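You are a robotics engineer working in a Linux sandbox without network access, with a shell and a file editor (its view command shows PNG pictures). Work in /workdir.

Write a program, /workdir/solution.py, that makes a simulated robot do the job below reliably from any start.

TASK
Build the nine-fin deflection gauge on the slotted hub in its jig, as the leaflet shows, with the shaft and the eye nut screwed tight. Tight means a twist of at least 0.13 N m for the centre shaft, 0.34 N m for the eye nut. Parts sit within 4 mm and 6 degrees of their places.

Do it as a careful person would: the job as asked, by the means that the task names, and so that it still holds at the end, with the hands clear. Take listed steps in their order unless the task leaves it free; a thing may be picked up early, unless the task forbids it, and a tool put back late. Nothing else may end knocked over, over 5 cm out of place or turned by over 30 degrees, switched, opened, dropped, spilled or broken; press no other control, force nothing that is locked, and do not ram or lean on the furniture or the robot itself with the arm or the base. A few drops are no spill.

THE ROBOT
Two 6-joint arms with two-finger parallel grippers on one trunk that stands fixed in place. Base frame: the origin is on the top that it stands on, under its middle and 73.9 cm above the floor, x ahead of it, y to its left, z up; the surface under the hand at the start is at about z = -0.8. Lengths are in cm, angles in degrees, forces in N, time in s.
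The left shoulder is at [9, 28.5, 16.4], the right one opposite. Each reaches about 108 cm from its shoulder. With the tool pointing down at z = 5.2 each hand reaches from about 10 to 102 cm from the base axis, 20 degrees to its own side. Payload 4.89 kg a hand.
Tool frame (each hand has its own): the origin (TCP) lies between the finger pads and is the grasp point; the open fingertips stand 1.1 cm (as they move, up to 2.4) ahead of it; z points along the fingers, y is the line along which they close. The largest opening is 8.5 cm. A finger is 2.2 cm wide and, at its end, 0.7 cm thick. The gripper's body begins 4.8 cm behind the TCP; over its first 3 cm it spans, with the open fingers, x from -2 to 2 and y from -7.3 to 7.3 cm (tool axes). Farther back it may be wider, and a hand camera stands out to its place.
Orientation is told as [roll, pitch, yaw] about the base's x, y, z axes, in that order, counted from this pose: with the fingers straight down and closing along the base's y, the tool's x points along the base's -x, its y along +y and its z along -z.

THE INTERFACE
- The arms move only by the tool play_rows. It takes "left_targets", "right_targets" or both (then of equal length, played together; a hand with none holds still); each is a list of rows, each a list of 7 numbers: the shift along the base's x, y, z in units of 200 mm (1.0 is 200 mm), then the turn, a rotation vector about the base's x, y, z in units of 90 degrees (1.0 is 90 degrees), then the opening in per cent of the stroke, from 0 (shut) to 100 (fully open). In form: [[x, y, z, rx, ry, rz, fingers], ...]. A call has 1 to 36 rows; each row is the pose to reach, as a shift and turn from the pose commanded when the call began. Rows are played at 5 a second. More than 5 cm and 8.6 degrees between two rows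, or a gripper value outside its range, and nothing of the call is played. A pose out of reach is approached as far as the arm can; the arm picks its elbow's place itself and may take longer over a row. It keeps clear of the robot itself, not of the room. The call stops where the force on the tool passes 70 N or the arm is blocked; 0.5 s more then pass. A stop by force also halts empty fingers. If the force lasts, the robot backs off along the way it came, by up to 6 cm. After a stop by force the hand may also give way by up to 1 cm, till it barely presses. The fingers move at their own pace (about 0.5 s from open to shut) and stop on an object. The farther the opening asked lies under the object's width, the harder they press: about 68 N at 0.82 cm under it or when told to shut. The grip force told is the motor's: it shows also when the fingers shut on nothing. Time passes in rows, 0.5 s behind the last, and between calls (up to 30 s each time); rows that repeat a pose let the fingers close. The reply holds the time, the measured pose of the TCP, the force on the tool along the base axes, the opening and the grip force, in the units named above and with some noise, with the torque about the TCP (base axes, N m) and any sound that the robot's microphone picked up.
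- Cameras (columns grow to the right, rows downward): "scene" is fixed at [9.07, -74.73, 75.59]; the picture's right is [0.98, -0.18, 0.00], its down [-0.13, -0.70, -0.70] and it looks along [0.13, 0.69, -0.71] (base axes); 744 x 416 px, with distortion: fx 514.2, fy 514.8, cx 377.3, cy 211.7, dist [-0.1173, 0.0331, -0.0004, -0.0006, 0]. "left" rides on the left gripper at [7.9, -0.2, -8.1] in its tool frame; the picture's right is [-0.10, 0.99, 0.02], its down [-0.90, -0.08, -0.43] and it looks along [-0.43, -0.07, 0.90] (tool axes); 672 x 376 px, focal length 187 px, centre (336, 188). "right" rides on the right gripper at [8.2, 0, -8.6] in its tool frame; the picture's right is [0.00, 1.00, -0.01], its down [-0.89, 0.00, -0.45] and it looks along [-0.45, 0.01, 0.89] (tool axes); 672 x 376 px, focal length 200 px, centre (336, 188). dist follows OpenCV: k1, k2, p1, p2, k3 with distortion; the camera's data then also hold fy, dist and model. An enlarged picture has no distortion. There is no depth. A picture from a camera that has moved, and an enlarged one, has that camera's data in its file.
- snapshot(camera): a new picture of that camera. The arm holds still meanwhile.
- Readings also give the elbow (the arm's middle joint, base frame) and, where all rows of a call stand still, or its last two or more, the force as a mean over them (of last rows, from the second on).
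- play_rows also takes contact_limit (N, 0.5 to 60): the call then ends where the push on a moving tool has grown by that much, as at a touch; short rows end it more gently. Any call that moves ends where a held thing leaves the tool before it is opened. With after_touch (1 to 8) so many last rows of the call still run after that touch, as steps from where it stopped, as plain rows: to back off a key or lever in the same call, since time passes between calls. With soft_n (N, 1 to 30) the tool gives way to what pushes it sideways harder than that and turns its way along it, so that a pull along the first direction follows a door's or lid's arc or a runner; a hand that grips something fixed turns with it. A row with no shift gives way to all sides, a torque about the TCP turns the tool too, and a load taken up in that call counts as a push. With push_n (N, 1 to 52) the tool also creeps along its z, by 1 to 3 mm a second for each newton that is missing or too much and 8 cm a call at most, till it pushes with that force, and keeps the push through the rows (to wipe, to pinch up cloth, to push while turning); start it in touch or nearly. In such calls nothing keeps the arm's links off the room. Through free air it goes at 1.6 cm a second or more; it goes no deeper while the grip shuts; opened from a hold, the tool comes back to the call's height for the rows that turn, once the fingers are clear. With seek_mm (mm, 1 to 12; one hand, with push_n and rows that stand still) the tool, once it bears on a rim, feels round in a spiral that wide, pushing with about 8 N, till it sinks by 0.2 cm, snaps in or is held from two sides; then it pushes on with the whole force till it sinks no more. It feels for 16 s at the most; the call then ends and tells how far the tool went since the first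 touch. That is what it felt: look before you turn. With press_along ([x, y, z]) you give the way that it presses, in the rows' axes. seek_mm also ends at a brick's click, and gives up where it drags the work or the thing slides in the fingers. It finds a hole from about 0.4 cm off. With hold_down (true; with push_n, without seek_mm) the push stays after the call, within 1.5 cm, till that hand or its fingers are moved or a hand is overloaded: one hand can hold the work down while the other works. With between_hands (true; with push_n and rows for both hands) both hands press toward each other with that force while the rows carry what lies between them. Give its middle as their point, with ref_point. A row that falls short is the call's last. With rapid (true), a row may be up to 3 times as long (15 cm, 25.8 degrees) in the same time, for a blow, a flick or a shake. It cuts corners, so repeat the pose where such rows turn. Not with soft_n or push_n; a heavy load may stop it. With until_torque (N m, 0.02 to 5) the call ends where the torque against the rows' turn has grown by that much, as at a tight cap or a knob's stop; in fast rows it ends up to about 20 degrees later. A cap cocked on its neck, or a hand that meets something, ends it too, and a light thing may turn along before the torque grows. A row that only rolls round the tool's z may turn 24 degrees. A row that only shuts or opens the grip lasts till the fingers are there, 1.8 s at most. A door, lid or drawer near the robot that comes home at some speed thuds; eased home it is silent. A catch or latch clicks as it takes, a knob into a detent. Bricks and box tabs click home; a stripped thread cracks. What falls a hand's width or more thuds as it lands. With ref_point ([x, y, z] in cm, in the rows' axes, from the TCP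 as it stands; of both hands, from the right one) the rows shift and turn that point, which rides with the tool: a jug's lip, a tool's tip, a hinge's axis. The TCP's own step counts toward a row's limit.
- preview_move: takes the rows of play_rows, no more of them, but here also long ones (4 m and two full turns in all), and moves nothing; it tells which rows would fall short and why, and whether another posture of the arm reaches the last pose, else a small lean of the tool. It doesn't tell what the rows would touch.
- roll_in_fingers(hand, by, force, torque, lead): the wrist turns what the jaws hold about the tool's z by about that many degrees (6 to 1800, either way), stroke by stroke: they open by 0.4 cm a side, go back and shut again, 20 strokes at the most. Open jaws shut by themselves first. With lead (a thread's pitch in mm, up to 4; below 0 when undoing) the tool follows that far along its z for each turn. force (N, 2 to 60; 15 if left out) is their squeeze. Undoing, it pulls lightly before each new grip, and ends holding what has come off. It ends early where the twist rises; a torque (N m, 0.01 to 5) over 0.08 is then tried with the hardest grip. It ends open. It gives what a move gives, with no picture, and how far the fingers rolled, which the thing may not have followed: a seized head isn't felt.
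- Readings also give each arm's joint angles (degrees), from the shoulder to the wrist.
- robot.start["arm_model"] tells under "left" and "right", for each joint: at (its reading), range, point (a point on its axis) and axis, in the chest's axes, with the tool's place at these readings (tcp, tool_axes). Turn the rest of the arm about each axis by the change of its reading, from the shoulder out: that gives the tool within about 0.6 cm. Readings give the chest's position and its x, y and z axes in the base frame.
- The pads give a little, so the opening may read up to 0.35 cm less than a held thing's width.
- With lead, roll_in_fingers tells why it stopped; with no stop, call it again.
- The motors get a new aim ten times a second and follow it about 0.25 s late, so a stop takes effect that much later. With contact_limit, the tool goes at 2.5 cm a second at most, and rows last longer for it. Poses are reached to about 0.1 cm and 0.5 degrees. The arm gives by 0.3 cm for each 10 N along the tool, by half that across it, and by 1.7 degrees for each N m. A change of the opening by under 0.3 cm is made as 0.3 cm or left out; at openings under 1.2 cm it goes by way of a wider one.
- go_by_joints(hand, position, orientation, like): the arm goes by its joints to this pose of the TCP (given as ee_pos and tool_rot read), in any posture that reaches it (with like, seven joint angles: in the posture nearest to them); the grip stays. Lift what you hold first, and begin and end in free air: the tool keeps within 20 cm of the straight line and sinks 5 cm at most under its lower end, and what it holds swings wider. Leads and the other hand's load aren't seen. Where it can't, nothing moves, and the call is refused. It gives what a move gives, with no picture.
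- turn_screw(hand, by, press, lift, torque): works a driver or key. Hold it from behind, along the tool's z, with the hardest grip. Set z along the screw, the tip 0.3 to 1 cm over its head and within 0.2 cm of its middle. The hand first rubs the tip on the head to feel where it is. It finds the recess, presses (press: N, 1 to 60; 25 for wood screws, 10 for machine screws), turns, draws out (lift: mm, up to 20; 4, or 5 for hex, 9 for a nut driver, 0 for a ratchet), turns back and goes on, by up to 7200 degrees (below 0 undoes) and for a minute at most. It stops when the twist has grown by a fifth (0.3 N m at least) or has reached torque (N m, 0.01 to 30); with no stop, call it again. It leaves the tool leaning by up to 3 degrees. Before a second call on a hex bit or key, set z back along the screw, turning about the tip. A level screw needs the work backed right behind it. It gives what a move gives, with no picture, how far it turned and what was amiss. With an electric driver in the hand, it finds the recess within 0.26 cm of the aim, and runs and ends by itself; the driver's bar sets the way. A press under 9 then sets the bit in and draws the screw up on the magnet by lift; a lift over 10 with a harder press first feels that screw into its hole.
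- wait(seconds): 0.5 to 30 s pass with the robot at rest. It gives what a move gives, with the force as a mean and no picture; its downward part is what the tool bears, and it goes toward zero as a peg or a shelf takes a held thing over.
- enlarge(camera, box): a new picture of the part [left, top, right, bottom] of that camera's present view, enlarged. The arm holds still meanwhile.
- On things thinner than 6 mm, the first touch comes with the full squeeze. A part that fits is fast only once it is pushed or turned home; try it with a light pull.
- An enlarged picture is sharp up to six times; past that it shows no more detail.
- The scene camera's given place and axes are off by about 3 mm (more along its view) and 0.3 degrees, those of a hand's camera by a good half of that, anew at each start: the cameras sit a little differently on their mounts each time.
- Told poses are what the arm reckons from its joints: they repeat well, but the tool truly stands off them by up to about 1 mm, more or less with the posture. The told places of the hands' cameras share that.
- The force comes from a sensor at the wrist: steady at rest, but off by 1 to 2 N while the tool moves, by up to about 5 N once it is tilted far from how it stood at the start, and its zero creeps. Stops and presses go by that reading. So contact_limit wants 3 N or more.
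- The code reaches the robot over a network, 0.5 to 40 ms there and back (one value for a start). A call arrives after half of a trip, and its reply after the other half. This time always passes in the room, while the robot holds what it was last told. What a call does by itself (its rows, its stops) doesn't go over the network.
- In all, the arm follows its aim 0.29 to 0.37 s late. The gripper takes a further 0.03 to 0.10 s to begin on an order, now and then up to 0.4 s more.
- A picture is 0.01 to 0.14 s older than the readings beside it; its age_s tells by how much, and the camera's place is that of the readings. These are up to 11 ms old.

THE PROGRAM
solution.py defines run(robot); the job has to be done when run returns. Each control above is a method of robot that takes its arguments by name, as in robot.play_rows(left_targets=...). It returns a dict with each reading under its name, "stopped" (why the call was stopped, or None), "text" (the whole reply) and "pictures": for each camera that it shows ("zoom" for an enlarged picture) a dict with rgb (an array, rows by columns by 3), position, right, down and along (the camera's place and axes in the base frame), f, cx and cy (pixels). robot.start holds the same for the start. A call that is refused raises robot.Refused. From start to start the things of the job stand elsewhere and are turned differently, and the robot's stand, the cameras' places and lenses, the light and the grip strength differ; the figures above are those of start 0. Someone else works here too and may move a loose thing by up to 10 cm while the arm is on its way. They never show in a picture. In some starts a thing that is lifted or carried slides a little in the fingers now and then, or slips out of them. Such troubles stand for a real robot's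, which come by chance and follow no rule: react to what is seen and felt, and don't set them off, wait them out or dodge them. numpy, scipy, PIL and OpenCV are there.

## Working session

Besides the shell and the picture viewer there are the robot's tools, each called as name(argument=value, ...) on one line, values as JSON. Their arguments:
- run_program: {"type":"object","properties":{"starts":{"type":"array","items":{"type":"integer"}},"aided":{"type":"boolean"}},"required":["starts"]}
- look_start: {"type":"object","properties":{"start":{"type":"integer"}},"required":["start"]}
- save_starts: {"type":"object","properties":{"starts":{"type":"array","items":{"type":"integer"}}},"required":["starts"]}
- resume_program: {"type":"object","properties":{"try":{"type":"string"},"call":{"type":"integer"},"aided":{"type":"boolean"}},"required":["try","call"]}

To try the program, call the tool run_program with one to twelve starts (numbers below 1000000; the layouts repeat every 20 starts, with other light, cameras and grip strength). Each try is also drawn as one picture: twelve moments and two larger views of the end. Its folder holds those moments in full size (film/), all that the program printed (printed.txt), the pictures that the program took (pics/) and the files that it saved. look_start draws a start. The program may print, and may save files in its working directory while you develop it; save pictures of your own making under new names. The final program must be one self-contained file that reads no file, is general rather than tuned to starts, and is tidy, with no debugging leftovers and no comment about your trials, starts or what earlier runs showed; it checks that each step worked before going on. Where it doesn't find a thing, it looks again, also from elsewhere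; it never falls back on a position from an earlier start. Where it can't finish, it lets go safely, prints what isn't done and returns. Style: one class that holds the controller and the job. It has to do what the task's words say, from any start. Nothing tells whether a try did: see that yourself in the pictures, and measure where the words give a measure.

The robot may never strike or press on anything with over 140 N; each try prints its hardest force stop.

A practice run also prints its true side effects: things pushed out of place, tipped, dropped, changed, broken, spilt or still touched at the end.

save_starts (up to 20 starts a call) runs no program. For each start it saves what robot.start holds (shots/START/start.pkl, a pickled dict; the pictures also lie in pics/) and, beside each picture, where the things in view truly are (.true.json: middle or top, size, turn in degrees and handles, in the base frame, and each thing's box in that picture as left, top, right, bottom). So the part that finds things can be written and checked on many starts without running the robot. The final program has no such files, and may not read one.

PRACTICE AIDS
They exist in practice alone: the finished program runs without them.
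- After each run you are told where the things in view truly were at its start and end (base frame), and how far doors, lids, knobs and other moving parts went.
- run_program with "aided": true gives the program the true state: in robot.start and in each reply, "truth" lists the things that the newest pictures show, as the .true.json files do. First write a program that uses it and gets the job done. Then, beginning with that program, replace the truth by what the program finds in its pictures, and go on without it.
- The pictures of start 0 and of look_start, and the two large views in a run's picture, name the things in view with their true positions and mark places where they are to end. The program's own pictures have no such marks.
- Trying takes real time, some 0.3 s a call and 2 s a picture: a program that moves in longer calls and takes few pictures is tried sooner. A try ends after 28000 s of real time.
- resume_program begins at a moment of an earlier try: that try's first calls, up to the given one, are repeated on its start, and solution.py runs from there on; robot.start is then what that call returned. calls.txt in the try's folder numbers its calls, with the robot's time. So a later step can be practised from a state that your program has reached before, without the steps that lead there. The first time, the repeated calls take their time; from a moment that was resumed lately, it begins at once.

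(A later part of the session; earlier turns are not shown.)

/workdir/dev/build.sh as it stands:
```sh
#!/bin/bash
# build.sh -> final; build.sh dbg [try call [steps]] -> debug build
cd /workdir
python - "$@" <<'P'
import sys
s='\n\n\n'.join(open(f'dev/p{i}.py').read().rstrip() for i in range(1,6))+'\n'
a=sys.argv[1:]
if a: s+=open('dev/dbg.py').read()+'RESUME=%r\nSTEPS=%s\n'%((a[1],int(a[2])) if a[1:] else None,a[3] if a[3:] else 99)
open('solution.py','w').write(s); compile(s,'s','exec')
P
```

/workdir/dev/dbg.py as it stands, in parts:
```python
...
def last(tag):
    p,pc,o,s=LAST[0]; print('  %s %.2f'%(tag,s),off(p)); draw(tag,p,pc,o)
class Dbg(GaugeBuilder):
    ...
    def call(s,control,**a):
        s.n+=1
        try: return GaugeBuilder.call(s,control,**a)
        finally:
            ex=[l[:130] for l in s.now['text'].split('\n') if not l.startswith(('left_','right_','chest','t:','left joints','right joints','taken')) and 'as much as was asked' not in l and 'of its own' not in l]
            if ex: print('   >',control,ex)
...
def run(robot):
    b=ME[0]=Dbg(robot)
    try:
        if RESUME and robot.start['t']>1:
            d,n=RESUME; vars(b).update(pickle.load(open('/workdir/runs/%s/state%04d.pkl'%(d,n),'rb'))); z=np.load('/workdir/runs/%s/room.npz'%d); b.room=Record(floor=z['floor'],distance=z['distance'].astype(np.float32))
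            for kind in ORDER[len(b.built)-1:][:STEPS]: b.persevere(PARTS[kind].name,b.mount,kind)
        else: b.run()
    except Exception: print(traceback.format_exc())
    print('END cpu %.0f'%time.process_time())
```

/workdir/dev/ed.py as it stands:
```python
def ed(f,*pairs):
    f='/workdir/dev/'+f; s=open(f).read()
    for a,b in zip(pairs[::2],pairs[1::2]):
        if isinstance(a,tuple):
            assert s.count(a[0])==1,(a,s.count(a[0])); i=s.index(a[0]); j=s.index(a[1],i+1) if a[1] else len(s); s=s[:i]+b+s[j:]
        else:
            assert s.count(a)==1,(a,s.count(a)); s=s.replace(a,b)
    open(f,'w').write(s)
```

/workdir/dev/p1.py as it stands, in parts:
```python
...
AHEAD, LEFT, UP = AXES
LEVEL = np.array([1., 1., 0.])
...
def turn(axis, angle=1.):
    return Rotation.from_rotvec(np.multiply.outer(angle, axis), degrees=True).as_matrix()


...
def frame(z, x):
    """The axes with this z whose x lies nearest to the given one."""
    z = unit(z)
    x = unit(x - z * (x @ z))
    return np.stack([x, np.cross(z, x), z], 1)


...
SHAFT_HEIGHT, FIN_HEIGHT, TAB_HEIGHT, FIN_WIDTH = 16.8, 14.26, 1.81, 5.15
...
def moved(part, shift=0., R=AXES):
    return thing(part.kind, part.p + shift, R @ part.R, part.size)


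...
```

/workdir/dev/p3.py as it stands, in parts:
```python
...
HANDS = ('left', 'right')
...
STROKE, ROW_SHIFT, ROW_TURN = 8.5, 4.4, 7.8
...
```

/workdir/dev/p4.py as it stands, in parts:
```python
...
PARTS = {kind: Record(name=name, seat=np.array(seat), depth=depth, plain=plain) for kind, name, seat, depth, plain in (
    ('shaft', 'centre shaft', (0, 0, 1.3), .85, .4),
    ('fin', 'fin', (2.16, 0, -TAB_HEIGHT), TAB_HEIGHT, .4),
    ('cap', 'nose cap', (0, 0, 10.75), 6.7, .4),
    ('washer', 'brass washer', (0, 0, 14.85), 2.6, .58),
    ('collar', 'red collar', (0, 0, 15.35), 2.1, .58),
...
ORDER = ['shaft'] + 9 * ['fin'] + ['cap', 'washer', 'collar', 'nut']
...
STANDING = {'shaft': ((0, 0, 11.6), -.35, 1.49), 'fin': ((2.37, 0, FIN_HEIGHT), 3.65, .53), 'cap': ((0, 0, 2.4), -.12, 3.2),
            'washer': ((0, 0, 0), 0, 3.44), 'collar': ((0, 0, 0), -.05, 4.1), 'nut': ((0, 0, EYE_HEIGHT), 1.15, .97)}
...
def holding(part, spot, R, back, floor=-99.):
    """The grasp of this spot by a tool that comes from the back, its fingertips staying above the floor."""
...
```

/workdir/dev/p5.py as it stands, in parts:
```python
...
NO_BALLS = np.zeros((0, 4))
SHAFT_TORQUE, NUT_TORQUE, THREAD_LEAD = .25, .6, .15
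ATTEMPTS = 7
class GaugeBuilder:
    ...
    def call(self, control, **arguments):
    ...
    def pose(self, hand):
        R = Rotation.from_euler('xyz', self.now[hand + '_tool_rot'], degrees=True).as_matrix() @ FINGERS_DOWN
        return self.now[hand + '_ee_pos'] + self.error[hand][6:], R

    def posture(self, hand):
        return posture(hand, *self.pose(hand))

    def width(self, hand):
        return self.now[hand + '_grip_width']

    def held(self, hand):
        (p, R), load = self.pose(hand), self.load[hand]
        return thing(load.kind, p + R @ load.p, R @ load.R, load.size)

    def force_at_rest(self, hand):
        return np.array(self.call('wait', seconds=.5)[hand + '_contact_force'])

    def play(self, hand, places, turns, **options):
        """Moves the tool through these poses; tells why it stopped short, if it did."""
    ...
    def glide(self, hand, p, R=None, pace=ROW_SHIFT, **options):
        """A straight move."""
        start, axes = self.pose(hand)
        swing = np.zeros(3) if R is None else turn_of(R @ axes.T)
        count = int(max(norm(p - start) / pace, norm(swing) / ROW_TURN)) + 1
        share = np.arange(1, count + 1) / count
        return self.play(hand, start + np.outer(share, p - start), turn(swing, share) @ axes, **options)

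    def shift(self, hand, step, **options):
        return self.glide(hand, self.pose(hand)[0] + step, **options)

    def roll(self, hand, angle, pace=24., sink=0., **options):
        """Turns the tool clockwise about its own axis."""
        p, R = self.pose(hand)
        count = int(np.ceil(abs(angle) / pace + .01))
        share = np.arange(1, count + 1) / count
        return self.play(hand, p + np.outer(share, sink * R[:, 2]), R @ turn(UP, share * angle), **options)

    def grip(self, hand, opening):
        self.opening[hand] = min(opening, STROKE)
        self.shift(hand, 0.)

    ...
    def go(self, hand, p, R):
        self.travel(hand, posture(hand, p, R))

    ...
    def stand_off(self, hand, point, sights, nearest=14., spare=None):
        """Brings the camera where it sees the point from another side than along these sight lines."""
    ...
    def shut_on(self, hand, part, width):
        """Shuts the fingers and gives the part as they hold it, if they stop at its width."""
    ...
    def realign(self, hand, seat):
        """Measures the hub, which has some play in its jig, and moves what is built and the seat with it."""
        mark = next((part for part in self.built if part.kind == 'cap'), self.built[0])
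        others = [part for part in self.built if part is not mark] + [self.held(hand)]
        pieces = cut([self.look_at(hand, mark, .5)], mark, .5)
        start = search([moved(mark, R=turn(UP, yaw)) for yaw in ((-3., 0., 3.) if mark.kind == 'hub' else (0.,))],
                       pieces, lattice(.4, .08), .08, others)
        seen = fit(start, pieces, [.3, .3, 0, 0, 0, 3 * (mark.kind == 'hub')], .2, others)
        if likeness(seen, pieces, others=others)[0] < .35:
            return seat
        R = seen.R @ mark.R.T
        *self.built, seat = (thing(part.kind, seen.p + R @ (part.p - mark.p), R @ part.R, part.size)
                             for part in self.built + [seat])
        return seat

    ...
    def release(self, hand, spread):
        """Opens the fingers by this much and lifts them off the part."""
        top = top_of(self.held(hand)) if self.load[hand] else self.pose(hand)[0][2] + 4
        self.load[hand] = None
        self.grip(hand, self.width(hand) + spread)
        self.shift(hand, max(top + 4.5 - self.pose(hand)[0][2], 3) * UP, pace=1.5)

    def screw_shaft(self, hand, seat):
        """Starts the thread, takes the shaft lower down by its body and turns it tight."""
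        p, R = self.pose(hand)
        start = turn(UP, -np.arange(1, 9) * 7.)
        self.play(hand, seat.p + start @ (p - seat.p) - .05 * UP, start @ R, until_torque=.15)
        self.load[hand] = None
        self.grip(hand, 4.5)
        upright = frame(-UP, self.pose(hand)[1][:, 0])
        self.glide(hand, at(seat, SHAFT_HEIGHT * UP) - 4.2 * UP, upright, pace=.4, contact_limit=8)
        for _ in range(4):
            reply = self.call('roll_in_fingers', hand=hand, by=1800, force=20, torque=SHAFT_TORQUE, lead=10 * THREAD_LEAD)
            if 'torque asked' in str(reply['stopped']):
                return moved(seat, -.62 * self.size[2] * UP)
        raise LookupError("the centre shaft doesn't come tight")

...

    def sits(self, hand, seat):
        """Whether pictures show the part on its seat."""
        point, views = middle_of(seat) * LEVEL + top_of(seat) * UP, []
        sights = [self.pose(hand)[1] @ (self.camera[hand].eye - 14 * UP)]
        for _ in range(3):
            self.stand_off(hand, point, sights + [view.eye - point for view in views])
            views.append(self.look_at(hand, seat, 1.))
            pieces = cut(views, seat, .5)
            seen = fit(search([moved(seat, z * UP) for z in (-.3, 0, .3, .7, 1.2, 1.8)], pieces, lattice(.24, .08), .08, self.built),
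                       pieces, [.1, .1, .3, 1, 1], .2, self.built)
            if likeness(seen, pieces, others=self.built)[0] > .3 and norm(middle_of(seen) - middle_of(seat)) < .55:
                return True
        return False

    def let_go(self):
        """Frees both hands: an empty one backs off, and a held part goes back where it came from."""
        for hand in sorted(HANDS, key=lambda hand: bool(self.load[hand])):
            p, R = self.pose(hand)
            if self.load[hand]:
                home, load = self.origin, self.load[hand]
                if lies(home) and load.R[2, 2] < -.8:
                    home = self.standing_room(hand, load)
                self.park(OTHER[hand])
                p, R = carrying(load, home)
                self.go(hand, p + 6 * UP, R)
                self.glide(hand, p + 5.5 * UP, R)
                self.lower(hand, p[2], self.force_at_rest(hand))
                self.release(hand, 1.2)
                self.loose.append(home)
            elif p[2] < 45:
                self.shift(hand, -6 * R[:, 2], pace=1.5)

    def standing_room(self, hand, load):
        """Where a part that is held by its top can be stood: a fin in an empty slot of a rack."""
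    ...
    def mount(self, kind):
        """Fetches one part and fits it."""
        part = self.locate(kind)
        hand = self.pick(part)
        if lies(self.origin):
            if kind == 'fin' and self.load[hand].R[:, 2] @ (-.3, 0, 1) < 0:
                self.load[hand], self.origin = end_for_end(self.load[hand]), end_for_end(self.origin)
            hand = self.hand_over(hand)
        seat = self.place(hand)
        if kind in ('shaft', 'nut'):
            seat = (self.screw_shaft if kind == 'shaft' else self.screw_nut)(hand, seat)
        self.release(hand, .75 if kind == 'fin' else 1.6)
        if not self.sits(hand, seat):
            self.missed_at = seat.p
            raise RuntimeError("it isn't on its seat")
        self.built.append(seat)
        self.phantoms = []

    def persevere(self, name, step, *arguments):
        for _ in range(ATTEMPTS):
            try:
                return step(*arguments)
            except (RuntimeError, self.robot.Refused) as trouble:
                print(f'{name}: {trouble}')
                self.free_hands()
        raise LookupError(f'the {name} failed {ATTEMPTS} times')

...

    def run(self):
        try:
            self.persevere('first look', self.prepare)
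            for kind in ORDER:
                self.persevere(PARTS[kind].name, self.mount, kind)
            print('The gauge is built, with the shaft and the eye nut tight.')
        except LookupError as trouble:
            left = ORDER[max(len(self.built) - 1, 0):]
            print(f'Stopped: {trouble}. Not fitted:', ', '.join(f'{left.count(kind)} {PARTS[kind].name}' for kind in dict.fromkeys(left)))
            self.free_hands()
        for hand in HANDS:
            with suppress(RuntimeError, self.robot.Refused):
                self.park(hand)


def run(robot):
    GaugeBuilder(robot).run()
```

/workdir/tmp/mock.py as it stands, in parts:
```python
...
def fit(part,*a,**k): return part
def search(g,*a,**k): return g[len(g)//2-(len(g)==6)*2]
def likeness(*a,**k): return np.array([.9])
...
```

View /workdir/runs/016_start110/film.png

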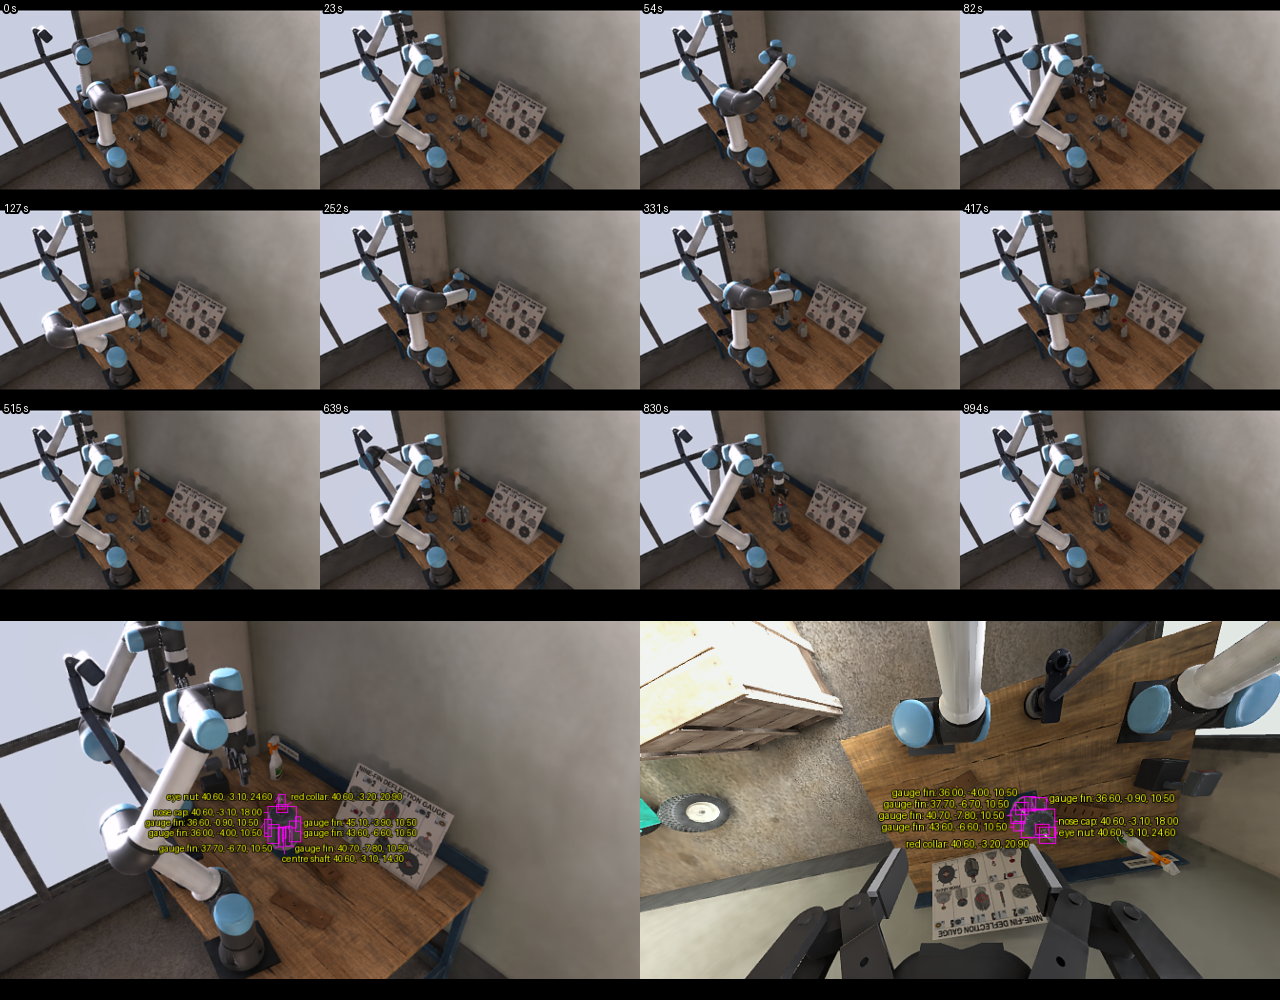

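```bash
cd /workdir && python - <<'E'
exec(open('dev/ed.py').read())
ed('p5.py',("    def roll(self","    def grip("),'''    def roll(self, hand, angle, sink=0., about=None, **options):
        """Turns the tool clockwise about an upright axis, by default its own."""
        p, R = self.pose(hand)
        about, count = p if about is None else about, int(abs(angle) / ROW_TURN) + 1
        share = np.arange(1, count + 1) / count
        swings = turn(UP, -share * angle)
        return self.play(hand, about + swings @ (p - about) - np.outer(share, sink * UP), swings @ R, **options)

''',("    def screw_shaft(","    def sits("),'''    def reach_over(self, spot, opening):
        """Brings the lower hand down, open, over the part that was fitted last."""
        part, hand = self.built[-1], min(HANDS, key=lambda hand: self.pose(hand)[0][2])
        way = min((holding(part, spot, frame(-UP, side * part.R[:, 0]), UP) for side in (1, -1)),
                  key=lambda way: abs(posture(hand, way.p, way.R)[5] - 20))
        self.opening[hand] = opening
        self.go(hand, way.hover, way.R)
        if self.glide(hand, way.p, way.R, pace=.4, contact_limit=6) and self.pose(hand)[0][2] > way.p[2] + .4:
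            raise RuntimeError('the fingers met something beside it')
        return hand, way

    def twist(self, hand):
        return self.call('wait', seconds=.5)[hand + '_torque'][2]

''',"""            elif p[2] < 45:
""","""            elif p[2] < 45:
                if not self.opening[hand]:
                    self.grip(hand, self.width(hand) + .8)
""","""            seat = (self.screw_shaft if kind == 'shaft' else self.screw_nut)(hand, seat)
""","""            self.roll(hand, 60, .08, seat.p, until_torque=.15)
            seat.R = frame(UP, self.held(hand).R[:, 0])
""","    def persevere(",'''    def tighten_shaft(self):
        """Takes the shaft by its thick part and rolls it down its thread until it is tight."""
        hand, _ = self.reach_over(((0, 0, SHAFT_HEIGHT), 6.5, 2.55), 4.5)
        for _ in range(4):
            reply = self.call('roll_in_fingers', hand=hand, by=1800, force=20, torque=SHAFT_TORQUE, lead=10 * THREAD_LEAD)
            if 'rose to the torque asked' in str(reply['stopped']):
                return self.finish_screw(hand)
        raise RuntimeError("it doesn't come tight")

    def tighten_nut(self):
        """Turns the nut down half a turn at a time, and the last of the way in small steps."""
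        nut, (hand, way) = self.built[-1], self.reach_over(STANDING['nut'], 6.2)
        for _ in range(16):
            free, slack = self.force_at_rest(hand), self.now[hand + '_torque'][2]
            self.shut_on(hand, nut, way.width)
            self.shift(hand, np.clip(.012 * (self.force_at_rest(hand) - free) * LEVEL, -.2, .2))
            try:
                stroke = self.posture(hand)[5] + 90
                self.roll(hand, stroke, stroke / 360 * THREAD_LEAD, until_torque=.15)
                while .12 < (twist := self.twist(hand) - slack) < NUT_TORQUE and self.posture(hand)[5] > -160:
                    self.roll(hand, 3)
            finally:
                nut.R = frame(UP, self.pose(hand)[1][:, 0])
            if twist >= NUT_TORQUE:
                return self.finish_screw(hand)
            self.grip(hand, 6.2)
            if self.posture(hand)[5] < -15:
                self.roll(hand, -180)
        raise RuntimeError("it doesn't come tight")

    def finish_screw(self, hand):
        self.release(hand, 1.6)
        self.built[-1] = moved(self.built[-1], -THREAD_TRAVEL * self.size[2] * UP)
        if not self.sits(hand, self.built[-1]):
            raise LookupError(f"the {PARTS[self.built.pop().kind].name} is tight but not down on its seat")

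    def persevere(''',"""self.mount, kind)
""","""self.mount, kind)
                if kind in ('shaft', 'nut'):
                    self.persevere(PARTS[kind].name, self.tighten_shaft if kind == 'shaft' else self.tighten_nut)
                left.remove(kind)
""","""    def run(self):
""","""    def run(self):
        left = list(ORDER)
""","""            left = ORDER[max(len(self.built) - 1, 0):]
""","","SHAFT_TORQUE, NUT_TORQUE, THREAD_LEAD = .25, .6, .15","SHAFT_TORQUE, NUT_TORQUE, THREAD_LEAD, THREAD_TRAVEL = .25, .55, .15, .6",
"""        for _ in range(3):
            self.stand_off(hand, point, sights +""","""        others = [part for part in self.built if part is not seat]
        for _ in range(3):
            self.stand_off(hand, point, sights +""",".08, self.built),",".08, others),",".2, self.built)\n",".2, others)\n","others=self.built)[0] > .3","others=others)[0] > .3")
ed('dbg.py',"b.persevere(PARTS[kind].name,b.mount,kind)","b.persevere(PARTS[kind].name,b.mount,kind); kind in('shaft','nut') and b.persevere(kind,getattr(b,'tighten_'+kind))","'taken'))","'taken','stops so far'))")
ed('../tmp/mock.py',"g[len(g)//2-(len(g)==6)*2]","g[len(g)//2-(len(g)==6)*2]")
E
export OMP_NUM_THREADS=1; python tmp/mock.py 101 2>&1 | tail -12; dev/build.sh dbg; (setsid nohup bash -c 'while true; do echo $(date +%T) $(free -m | awk "/Mem/{print \$3,\$7}"); sleep 10; done' > tmp/mem.txt 2>&1 &)
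```

```text
centre shaft: it doesn't come tight
centre shaft: it doesn't come tight
centre shaft: it doesn't come tight
centre shaft: it doesn't come tight
centre shaft: it doesn't come tight
centre shaft: it doesn't come tight
centre shaft: it doesn't come tight
Stopped: the centre shaft failed 7 times. Not fitted: 1 centre shaft, 9 fin, 1 nose cap, 1 brass washer, 1 red collar, 1 eye nut
101 sim 127 57 40 cpu 1
```

run_program(starts=[100,102,103,104,105,106,107,108,109], aided=true)

```text
start 100: the program ran to its end; ended at 416 s after 454 calls; force stops 7, the hardest at 132 N; side effects: none; picture: runs/017_start100/film.png
truly, at the start (base frame, cm): gauge fin middle [28.7, -17.6, 6.9], turned 21.0 degrees; gauge fin middle [27.4, -14.0, 6.9], turned 21.0 degrees; gauge fin middle [26.0, -10.4, 6.9], turned 21.0 degrees; gauge fin middle [24.7, -6.8, 6.9], turned 21.0 degrees; gauge fin middle [23.3, -3.3, 6.9], turned 21.0 degrees; gauge fin middle [28.7, 4.7, 6.9], turned -153.0 degrees; gauge fin middle [30.4, 1.2, 6.9], turned -153.0 degrees; gauge fin middle [32.2, -2.2, 6.9], turned -153.0 degrees; gauge fin middle [33.9, -5.6, 6.9], turned -153.0 degrees; brass washer middle [43.6, 17.1, -0.5], turned 125.0 degrees; red collar middle [18.5, -30.0, -0.3], turned 41.0 degrees; centre shaft middle [25.2, 33.0, 8.5], turned 136.0 degrees; eye nut middle [12.4, -0.1, 0.2], turned 14.0 degrees; alcohol spray trigger middle [55.9, 31.4, 17.1], turned to -0.0 degrees (shut 0.0, open 20.0); alcohol spray middle [54.2, 33.8, 10.4], turned 124.0 degrees; leaflet middle [54.7, -13.3, 11.6], turned -70.0 degrees
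truly, at the end (base frame, cm): gauge fin middle [28.7, -17.6, 6.9], turned 21.0 degrees; gauge fin middle [27.4, -14.0, 6.9], turned 21.0 degrees; gauge fin middle [26.0, -10.4, 6.9], turned 21.0 degrees; gauge fin middle [24.7, -6.8, 6.9], turned 21.0 degrees; gauge fin middle [23.3, -3.3, 6.9], turned 21.0 degrees; gauge fin middle [28.7, 4.7, 6.9], turned -153.0 degrees; gauge fin middle [30.4, 1.2, 6.9], turned -153.0 degrees; gauge fin middle [32.2, -2.2, 6.9], turned -153.0 degrees; gauge fin middle [33.9, -5.6, 6.9], turned -153.0 degrees; nose cap middle [8.5, 13.3, 1.2], turned 93.0 degrees; brass washer middle [43.6, 17.1, -0.5], turned 125.0 degrees; red collar middle [18.5, -30.0, -0.3], turned 41.0 degrees; centre shaft middle [25.2, 33.0, 8.5], turned 136.0 degrees; eye nut middle [12.4, -0.1, 0.2], turned 14.0 degrees
truly, parts that move: alcohol spray trigger turns from 0 (shut) to 20 (open) degrees: -0 at the start, -0 to -0 on the way, -0 at the end

start 102: the program ran to its end; ended at 73 s after 85 calls; force stops 0; side effects: none; picture: runs/017_start102/film.png
truly, at the start (base frame, cm): gauge fin middle [38.4, 36.1, 7.2], turned -173.0 degrees; gauge fin middle [38.8, 32.1, 7.2], turned -173.0 degrees; gauge fin middle [39.3, 28.0, 7.2], turned -173.0 degrees; gauge fin middle [39.8, 23.9, 7.2], turned -173.0 degrees; gauge fin middle [40.3, 19.8, 7.2], turned -173.0 degrees; gauge fin middle [35.3, -8.1, 7.2], turned -132.0 degrees; gauge fin middle [38.4, -10.9, 7.2], turned -132.0 degrees; gauge fin middle [41.4, -13.7, 7.2], turned -132.0 degrees; gauge fin middle [44.4, -16.4, 7.2], turned -132.0 degrees; nose cap middle [13.8, 12.3, 1.2], turned 95.0 degrees; brass washer middle [6.6, -8.4, -0.5], turned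 -111.0 degrees; red collar middle [5.8, -18.2, -0.3], turned 170.0 degrees; centre shaft middle [25.6, -7.8, 8.8], turned -36.0 degrees; eye nut middle [33.3, -21.4, 0.2], turned -34.0 degrees; leaflet middle [66.0, -12.6, 13.5], turned -81.0 degrees; oil can middle [47.1, 60.6, 8.7], turned 139.0 degrees
truly, at the end (base frame, cm): gauge fin middle [38.4, 36.1, 7.2], turned -173.0 degrees; gauge fin middle [38.8, 32.1, 7.2], turned -173.0 degrees; gauge fin middle [39.3, 28.0, 7.2], turned -173.0 degrees; gauge fin middle [39.8, 23.9, 7.2], turned -173.0 degrees; gauge fin middle [40.3, 19.8, 7.2], turned -173.0 degrees; gauge fin middle [35.3, -8.1, 7.2], turned -132.0 degrees; gauge fin middle [38.4, -10.9, 7.2], turned -132.0 degrees; gauge fin middle [41.4, -13.7, 7.2], turned -132.0 degrees; gauge fin middle [44.4, -16.4, 7.2], turned -132.0 degrees; nose cap middle [13.8, 12.3, 1.2], turned 95.0 degrees; brass washer middle [6.6, -8.4, -0.5], turned -111.0 degrees; red collar middle [5.8, -18.2, -0.3], turned 170.0 degrees; centre shaft middle [25.6, -7.8, 8.8], turned -36.0 degrees; eye nut middle [33.3, -21.4, 0.2], turned -34.0 degrees

start 103: the program ran to its end; ended at 758 s after 364 calls; force stops 0; side effects: none; picture: runs/017_start103/film.png
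truly, at the start (base frame, cm): gauge fin middle [55.8, 32.0, 7.7], turned 137.0 degrees; gauge fin middle [52.8, 28.9, 7.7], turned 137.0 degrees; gauge fin middle [49.9, 25.7, 7.7], turned 137.0 degrees; gauge fin middle [47.0, 22.6, 7.7], turned 137.0 degrees; gauge fin middle [44.1, 19.4, 7.7], turned 137.0 degrees; gauge fin middle [49.3, -16.2, 7.7], turned -176.0 degrees; gauge fin middle [49.6, -20.4, 7.7], turned -176.0 degrees; gauge fin middle [50.0, -24.7, 7.7], turned -176.0 degrees; gauge fin middle [50.3, -29.0, 7.7], turned -176.0 degrees; nose cap middle [30.7, 23.0, 1.8], turned 46.0 degrees; brass washer middle [52.0, -40.6, 0.0], turned -122.0 degrees; red collar middle [22.3, -37.2, 0.2], turned 75.0 degrees; centre shaft middle [35.0, -20.3, 9.4], turned -26.0 degrees; eye nut middle [33.1, -11.4, 0.8], turned 177.0 degrees; fin holder middle [51.0, 24.7, 1.1], turned -133.0 degrees; fin holder middle [51.3, -22.5, 1.1], turned -86.0 degrees
truly, at the end (base frame, cm): gauge fin middle [55.8, 32.0, 7.7], turned 137.0 degrees; gauge fin middle [37.0, 0.0, 11.4], turned 142.0 degrees; gauge fin middle [39.8, 1.7, 11.4], turned 102.0 degrees; gauge fin middle [43.0, 1.3, 11.4], turned 62.0 degrees; gauge fin middle [45.2, -1.2, 11.4], turned 22.0 degrees; gauge fin middle [43.2, -6.9, 11.4], turned -58.0 degrees; gauge fin middle [45.2, -4.4, 11.4], turned -18.0 degrees; gauge fin middle [40.1, -7.6, 11.4], turned -98.0 degrees; gauge fin middle [37.2, -6.1, 11.4], turned -138.0 degrees; nose cap middle [30.7, 23.0, 1.8], turned 46.0 degrees; brass washer middle [52.0, -40.6, 0.0], turned -122.0 degrees; red collar middle [22.3, -37.2, 0.2], turned 75.0 degrees; centre shaft middle [40.7, -2.9, 15.3], turned -8.0 degrees; eye nut middle [33.1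, -11.4, 0.8], turned 177.0 degrees

start 104: the program ran to its end; ended at 1748 s after 1147 calls; force stops 0; side effects: none; picture: runs/017_start104/film.png
truly, at the start (base frame, cm): gauge fin middle [52.6, 29.4, 8.2], turned 157.0 degrees; gauge fin middle [51.0, 25.5, 8.2], turned 157.0 degrees; gauge fin middle [49.3, 21.5, 8.2], turned 157.0 degrees; gauge fin middle [47.6, 17.6, 8.2], turned 157.0 degrees; gauge fin middle [46.0, 13.7, 8.2], turned 157.0 degrees; gauge fin middle [47.9, -21.3, 8.2], turned 178.0 degrees; gauge fin middle [47.7, -25.5, 8.2], turned 178.0 degrees; gauge fin middle [47.5, -29.8, 8.2], turned 178.0 degrees; gauge fin middle [47.4, -34.1, 8.2], turned 178.0 degrees; nose cap middle [15.8, 18.9, 2.0], turned 99.0 degrees; brass washer middle [54.5, -1.7, 0.1], turned 114.0 degrees; red collar middle [29.8, 11.7, 0.4], turned 91.0 degrees; centre shaft middle [26.6, -24.0, 9.9], turned -32.0 degrees; eye nut middle [39.0, -15.9, 0.9], turned -162.0 degrees; alcohol spray trigger middle [63.5, 9.1, 19.6], turned to -0.0 degrees (shut 0.0, open 20.0); leaflet middle [69.4, -29.2, 13.9], turned -99.0 degrees
truly, at the end (base frame, cm): gauge fin middle [34.8, -1.8, 12.0], turned 170.0 degrees; gauge fin middle [36.5, 1.1, 12.0], turned 130.0 degrees; gauge fin middle [39.5, 2.1, 12.0], turned 90.0 degrees; gauge fin middle [44.2, -1.8, 12.0], turned 10.0 degrees; gauge fin middle [42.6, 1.0, 12.0], turned 50.0 degrees; gauge fin middle [43.6, -5.0, 12.0], turned -30.0 degrees; gauge fin middle [41.1, -7.1, 12.0], turned -71.0 degrees; gauge fin middle [37.9, -7.0, 12.0], turned -111.0 degrees; gauge fin middle [35.4, -5.0, 12.0], turned -150.0 degrees; nose cap middle [39.6, -2.6, 20.0], turned 109.0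 degrees; brass washer middle [39.6, -2.6, 22.4], turned 124.0 degrees; red collar middle [39.6, -2.6, 23.1], turned 100.0 degrees; centre shaft middle [39.5, -2.6, 16.1], turned 63.0 degrees; eye nut middle [39.5, -2.6, 26.7], turned -78.0 degrees
truly, parts that move: alcohol spray trigger turns from 0 (shut) to 20 (open) degrees: -0 at the start, -0 to -0 on the way, -0 at the end

start 105: the program ran to its end; ended at 508 s after 436 calls; force stops 0; side effects: none; picture: runs/017_start105/film.png
truly, at the start (base frame, cm): gauge fin middle [37.5, -38.8, 7.2], turned -4.0 degrees; gauge fin middle [37.8, -35.0, 7.2], turned -4.0 degrees; gauge fin middle [38.0, -31.2, 7.2], turned -4.0 degrees; gauge fin middle [38.3, -27.4, 7.2], turned -4.0 degrees; gauge fin middle [38.6, -23.5, 7.2], turned -4.0 degrees; gauge fin middle [19.2, -33.2, 7.2], turned -153.0 degrees; gauge fin middle [21.0, -36.7, 7.2], turned -153.0 degrees; gauge fin middle [22.7, -40.1, 7.2], turned -153.0 degrees; gauge fin middle [24.4, -43.5, 7.2], turned -153.0 degrees; nose cap middle [18.9, 12.3, 1.7], turned 95.0 degrees; brass washer middle [4.0, -25.8, 0.0], turned 125.0 degrees; red collar middle [45.3, -39.5, 0.2], turned 48.0 degrees; centre shaft middle [47.9, 2.1, 8.8], turned -87.0 degrees; eye nut middle [13.5, -18.3, 0.7], turned -83.0 degrees; alcohol spray trigger middle [36.2, -56.5, 16.2], turned to -0.0 degrees (shut 0.0, open 20.0); slotted hub middle [28.5, -7.2, 4.3], turned -87.0 degrees
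truly, at the end (base frame, cm): gauge fin middle [37.5, -38.8, 7.2], turned -4.0 degrees; gauge fin middle [37.8, -35.0, 7.2], turned -4.0 degrees; gauge fin middle [38.0, -31.2, 7.2], turned -4.0 degrees; gauge fin middle [38.3, -27.4, 7.2], turned -4.0 degrees; gauge fin middle [38.6, -23.5, 7.2], turned -4.0 degrees; gauge fin middle [19.2, -33.2, 7.2], turned -153.0 degrees; gauge fin middle [21.0, -36.7, 7.2], turned -153.0 degrees; gauge fin middle [22.7, -40.1, 7.2], turned -153.0 degrees; gauge fin middle [24.4, -43.5, 7.2], turned -153.0 degrees; nose cap middle [18.9, 12.3, 1.7], turned 95.0 degrees; brass washer middle [4.0, -25.8, 0.0], turned 125.0 degrees; red collar middle [45.3, -39.5, 0.2], turned 48.0 degrees; centre shaft middle [47.9, 2.1, 8.8], turned -87.0 degrees; eye nut middle [13.5, -18.3, 0.7], turned -83.0 degrees
truly, parts that move: alcohol spray trigger turns from 0 (shut) to 20 (open) degrees: -0 at the start, -0 to -0 on the way, -0 at the end

start 106: the program ran to its end; ended at 1311 s after 775 calls; force stops 1, the hardest at 70 N; side effects: none; picture: runs/017_start106/film.png
truly, at the start (base frame, cm): gauge fin middle [39.1, -13.4, 6.5], turned 175.0 degrees; gauge fin middle [38.8, -17.2, 6.5], turned 175.0 degrees; gauge fin middle [38.4, -21.0, 6.5], turned 175.0 degrees; gauge fin middle [38.1, -24.8, 6.5], turned 175.0 degrees; gauge fin middle [37.8, -28.5, 6.5], turned 175.0 degrees; gauge fin middle [55.2, 20.7, 6.5], turned 142.0 degrees; gauge fin middle [52.9, 17.7, 6.5], turned 142.0 degrees; gauge fin middle [50.5, 14.7, 6.5], turned 142.0 degrees; gauge fin middle [48.2, 11.7, 6.5], turned 142.0 degrees; nose cap middle [19.1, 26.1, 1.0], turned 29.0 degrees; brass washer middle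 [45.1, 4.0, -0.7], turned 52.0 degrees; red collar middle [18.0, -27.7, -0.5], turned 34.0 degrees; centre shaft middle [23.0, -5.2, 8.0], turned 53.0 degrees; eye nut middle [27.1, -26.4, 0.4], turned -2.0 degrees; leaflet middle [58.3, -25.4, 11.1], turned -99.0 degrees; fin holder middle [52.7, 15.4, 0.3], turned -128.0 degrees
truly, at the end (base frame, cm): gauge fin middle [37.9, 3.3, 9.9], turned -31.0 degrees; gauge fin middle [35.6, 1.5, 9.9], turned -72.0 degrees; gauge fin middle [32.7, 1.5, 9.9], turned -112.0 degrees; gauge fin middle [30.6, 3.5, 9.9], turned -152.0 degrees; gauge fin middle [30.2, 6.3, 9.9], turned 168.0 degrees; gauge fin middle [31.7, 8.8, 9.9], turned 128.0 degrees; gauge fin middle [34.5, 9.7, 9.9], turned 88.0 degrees; gauge fin middle [38.5, 6.1, 9.9], turned 8.0 degrees; gauge fin middle [37.1, 8.6, 9.9], turned 48.0 degrees; nose cap middle [34.3, 5.5, 17.0], turned 37.0 degrees; brass washer middle [34.3, 5.4, 19.2], turned 93.0 degrees; red collar middle [34.3, 5.5, 19.8], turned 39.0 degrees; centre shaft middle [34.3, 5.5, 13.6], turned -104.0 degrees; eye nut middle [34.3, 5.5, 23.1], turned 24.0 degrees

start 107: the program ran to its end; ended at 836 s after 440 calls; force stops 0; side effects: gm collar was dropped, not set down; picture: runs/017_start107/film.png
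truly, at the start (base frame, cm): gauge fin middle [41.1, 25.2, 8.4], turned -173.0 degrees; gauge fin middle [41.6, 21.1, 8.4], turned -173.0 degrees; gauge fin middle [42.2, 17.0, 8.4], turned -173.0 degrees; gauge fin middle [42.7, 12.8, 8.4], turned -173.0 degrees; gauge fin middle [43.3, 8.7, 8.4], turned -173.0 degrees; gauge fin middle [38.3, -13.7, 8.4], turned -165.0 degrees; gauge fin middle [39.4, -17.7, 8.4], turned -165.0 degrees; gauge fin middle [40.4, -21.7, 8.4], turned -165.0 degrees; gauge fin middle [41.5, -25.7, 8.4], turned -165.0 degrees; nose cap middle [16.2, 20.6, 1.7], turned -81.0 degrees; brass washer middle [18.4, -27.6, -0.3], turned -141.0 degrees; centre shaft middle [26.2, -17.7, 10.3], turned -71.0 degrees; eye nut middle [33.9, -40.8, 0.4], turned 72.0 degrees; leaflet middle [63.9, -25.2, 12.8], turned -83.0 degrees; fin holder middle [41.2, -19.4, 0.9], turned -75.0 degrees; slotted hub middle [30.2, -4.4, 4.8], turned -76.0 degrees
truly, at the end (base frame, cm): gauge fin middle [25.7, -5.5, 12.6], turned -167.0 degrees; gauge fin middle [26.2, -2.3, 12.6], turned 153.0 degrees; gauge fin middle [28.4, -0.2, 12.6], turned 114.0 degrees; gauge fin middle [31.5, 0.0, 12.6], turned 73.0 degrees; gauge fin middle [34.0, -1.8, 12.6], turned 34.0 degrees; gauge fin middle [33.3, -7.8, 12.6], turned -47.0 degrees; gauge fin middle [30.5, -9.0, 12.6], turned -87.0 degrees; gauge fin middle [34.7, -5.0, 12.6], turned -7.0 degrees; gauge fin middle [27.5, -8.1, 12.6], turned -126.0 degrees; nose cap middle [30.3, -4.4, 21.2], turned -88.0 degrees; brass washer middle [30.2, -4.4, 23.8], turned -51.0 degrees; red collar middle [22.6, -38.6, -0.1], turned -17.0 degrees; centre shaft middle [30.2, -4.4, 17.0], turned 139.0 degrees; eye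 nut middle [33.9, -40.8, 0.4], turned 72.0 degrees; alcohol spray trigger middle [20.3, -60.7, 18.8], turned to -0.0 degrees (shut 0.0, open 20.0); parts board middle [31.7, -25.0, 0.8], turned -68.0 degrees
truly, parts that move: alcohol spray trigger turns from 0 (shut) to 20 (open) degrees: -0 at the start, -0 to -0 on the way, -0 at the end

start 108: the program ran to its end; ended at 175 s after 188 calls; force stops 0; side effects: none; picture: runs/017_start108/film.png
truly, at the start (base frame, cm): gauge fin middle [50.5, -21.0, 7.0], turned 19.0 degrees; gauge fin middle [49.3, -17.4, 7.0], turned 19.0 degrees; gauge fin middle [48.0, -13.7, 7.0], turned 19.0 degrees; gauge fin middle [46.8, -10.0, 7.0], turned 19.0 degrees; gauge fin middle [45.5, -6.4, 7.0], turned 19.0 degrees; gauge fin middle [22.7, -8.0, 7.0], turned -158.0 degrees; gauge fin middle [24.1, -11.6, 7.0], turned -158.0 degrees; gauge fin middle [25.6, -15.2, 7.0], turned -158.0 degrees; gauge fin middle [27.1, -18.7, 7.0], turned -158.0 degrees; nose cap middle [48.4, 21.1, 1.3], turned -161.0 degrees; brass washer middle [34.8, -1.2, -0.5], turned 164.0 degrees; red collar middle [42.2, -23.2, -0.3], turned 176.0 degrees; centre shaft middle [21.3, 20.6, 8.7], turned -93.0 degrees; eye nut middle [43.5, 3.0, 0.2], turned 56.0 degrees; leaflet middle [65.8, -13.2, 12.3], turned -75.0 degrees; fin holder middle [46.8, -14.1, 0.6], turned 109.0 degrees
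truly, at the end (base frame, cm): gauge fin middle [50.5, -21.0, 7.0], turned 19.0 degrees; gauge fin middle [49.3, -17.4, 7.0], turned 19.0 degrees; gauge fin middle [48.0, -13.7, 7.0], turned 19.0 degrees; gauge fin middle [46.8, -10.0, 7.0], turned 19.0 degrees; gauge fin middle [45.5, -6.4, 7.0], turned 19.0 degrees; gauge fin middle [22.7, -8.0, 7.0], turned -158.0 degrees; gauge fin middle [24.1, -11.6, 7.0], turned -158.0 degrees; gauge fin middle [25.6, -15.2, 7.0], turned -158.0 degrees; gauge fin middle [27.1, -18.7, 7.0], turned -158.0 degrees; nose cap middle [48.4, 21.1, 1.3], turned -161.0 degrees; brass washer middle [34.8, -1.2, -0.5], turned 164.0 degrees; red collar middle [42.2, -23.2, -0.3], turned 176.0 degrees; centre shaft middle [21.3, 20.6, 8.7], turned -93.0 degrees; eye nut middle [43.5, 3.0, 0.2], turned 56.0 degrees
truly, parts that move: alcohol spray trigger turns from 0 (shut) to 20 (open) degrees: -0 at the start, -0 to -0 on the way, -0 at the end

start 109: the program ran to its end; ended at 873 s after 449 calls; force stops 0; side effects: none; picture: runs/017_start109/film.png
truly, at the start (base frame, cm): gauge fin middle [20.1, 31.4, 6.6], turned -137.0 degrees; gauge fin middle [22.7, 28.6, 6.6], turned -137.0 degrees; gauge fin middle [25.3, 25.8, 6.6], turned -137.0 degrees; gauge fin middle [28.0, 23.0, 6.6], turned -137.0 degrees; gauge fin middle [30.6, 20.2, 6.6], turned -137.0 degrees; gauge fin middle [33.3, -6.5, 6.6], turned 171.0 degrees; gauge fin middle [32.7, -10.3, 6.6], turned 171.0 degrees; gauge fin middle [32.1, -14.0, 6.6], turned 171.0 degrees; gauge fin middle [31.6, -17.8, 6.6], turned 171.0 degrees; nose cap middle [3.9, 18.0, 1.0], turned 116.0 degrees; brass washer middle [37.3, 7.8, -0.7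], turned 113.0 degrees; red collar middle [34.4, -25.9, -0.5], turned 30.0 degrees; centre shaft middle [7.1, -12.2, 8.2], turned 64.0 degrees; eye nut middle [38.3, -1.5, -0.1], turned 32.0 degrees; slotted hub middle [26.2, 6.6, 3.6], turned -78.0 degrees; leaflet middle [56.4, -5.0, 11.5], turned -82.0 degrees
truly, at the end (base frame, cm): gauge fin middle [19.9, 31.6, 6.6], turned -138.0 degrees; gauge fin middle [22.5, 8.6, 10.1], turned 151.0 degrees; gauge fin middle [30.3, 5.9, 10.1], turned -10.0 degrees; gauge fin middle [24.8, 10.5, 10.1], turned 110.0 degrees; gauge fin middle [27.6, 10.5, 10.1], turned 71.0 degrees; gauge fin middle [29.8, 8.6, 10.1], turned 29.0 degrees; gauge fin middle [28.9, 3.4, 10.1], turned -49.0 degrees; gauge fin middle [26.2, 2.3, 10.1], turned -90.0 degrees; gauge fin middle [23.5, 3.3, 10.1], turned -130.0 degrees; nose cap middle [3.9, 18.0, 1.0], turned 116.0 degrees; brass washer middle [37.3, 7.8, -0.7], turned 113.0 degrees; red collar middle [34.4, -25.9, -0.5], turned 30.0 degrees; centre shaft middle [26.2, 6.6, 13.8], turned -133.0 degrees; eye nut middle [38.3, -1.5, -0.1], turned 32.0 degrees
```

```bash
cd /workdir && ls runs | tail -12 && cat tmp/sum.sh && wc -l dev/*.py && tail -3 tmp/mem.txt && sort -k2 -n tmp/mem.txt | tail -2
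```

```text
016_start101
016_start110
016_start113
017_start100
017_start102
017_start103
017_start104
017_start105
017_start106
017_start107
017_start108
017_start109
#!/bin/bash
# trouble lines + short stats per try
for d in runs/$1_start*; do echo "== $d $(tail -n1 $d/log.txt)"; grep -v 'MOUNT\|  plan \|  measure \|  shut \|realign\|moved \[\|lower short\|sits \|twist\|detect\|  [01]\.[0-9][0-9] \|stock size\|  sight\|meeting\|fingers rolled\|END\|push on the tool\|has grown' $d/log.txt | cut -c1-${2:-150} | head -n ${3:-14}; echo "   short:" $(grep -o 'short -\?[0-9.]*' $d/log.txt | cut -c7-); done
    23 dev/data.py
    68 dev/dbg.py
    11 dev/e1.py
    34 dev/e2.py
    20 dev/e3.py
    73 dev/e4.py
    35 dev/e5.py
    21 dev/e6.py
    18 dev/e7.py
    68 dev/e8.py
    27 dev/e9.py
     8 dev/ed.py
    45 dev/kin.py
    49 dev/lib0.py
     2 dev/log.py
   206 dev/p1.py
   279 dev/p2.py
   193 dev/p3.py
   164 dev/p4.py
   675 dev/p5.py
    32 dev/t.py
    31 dev/util.py
  2082 total
bash: line 229: setsid: command not found
bash: line 229: setsid: command not found
```

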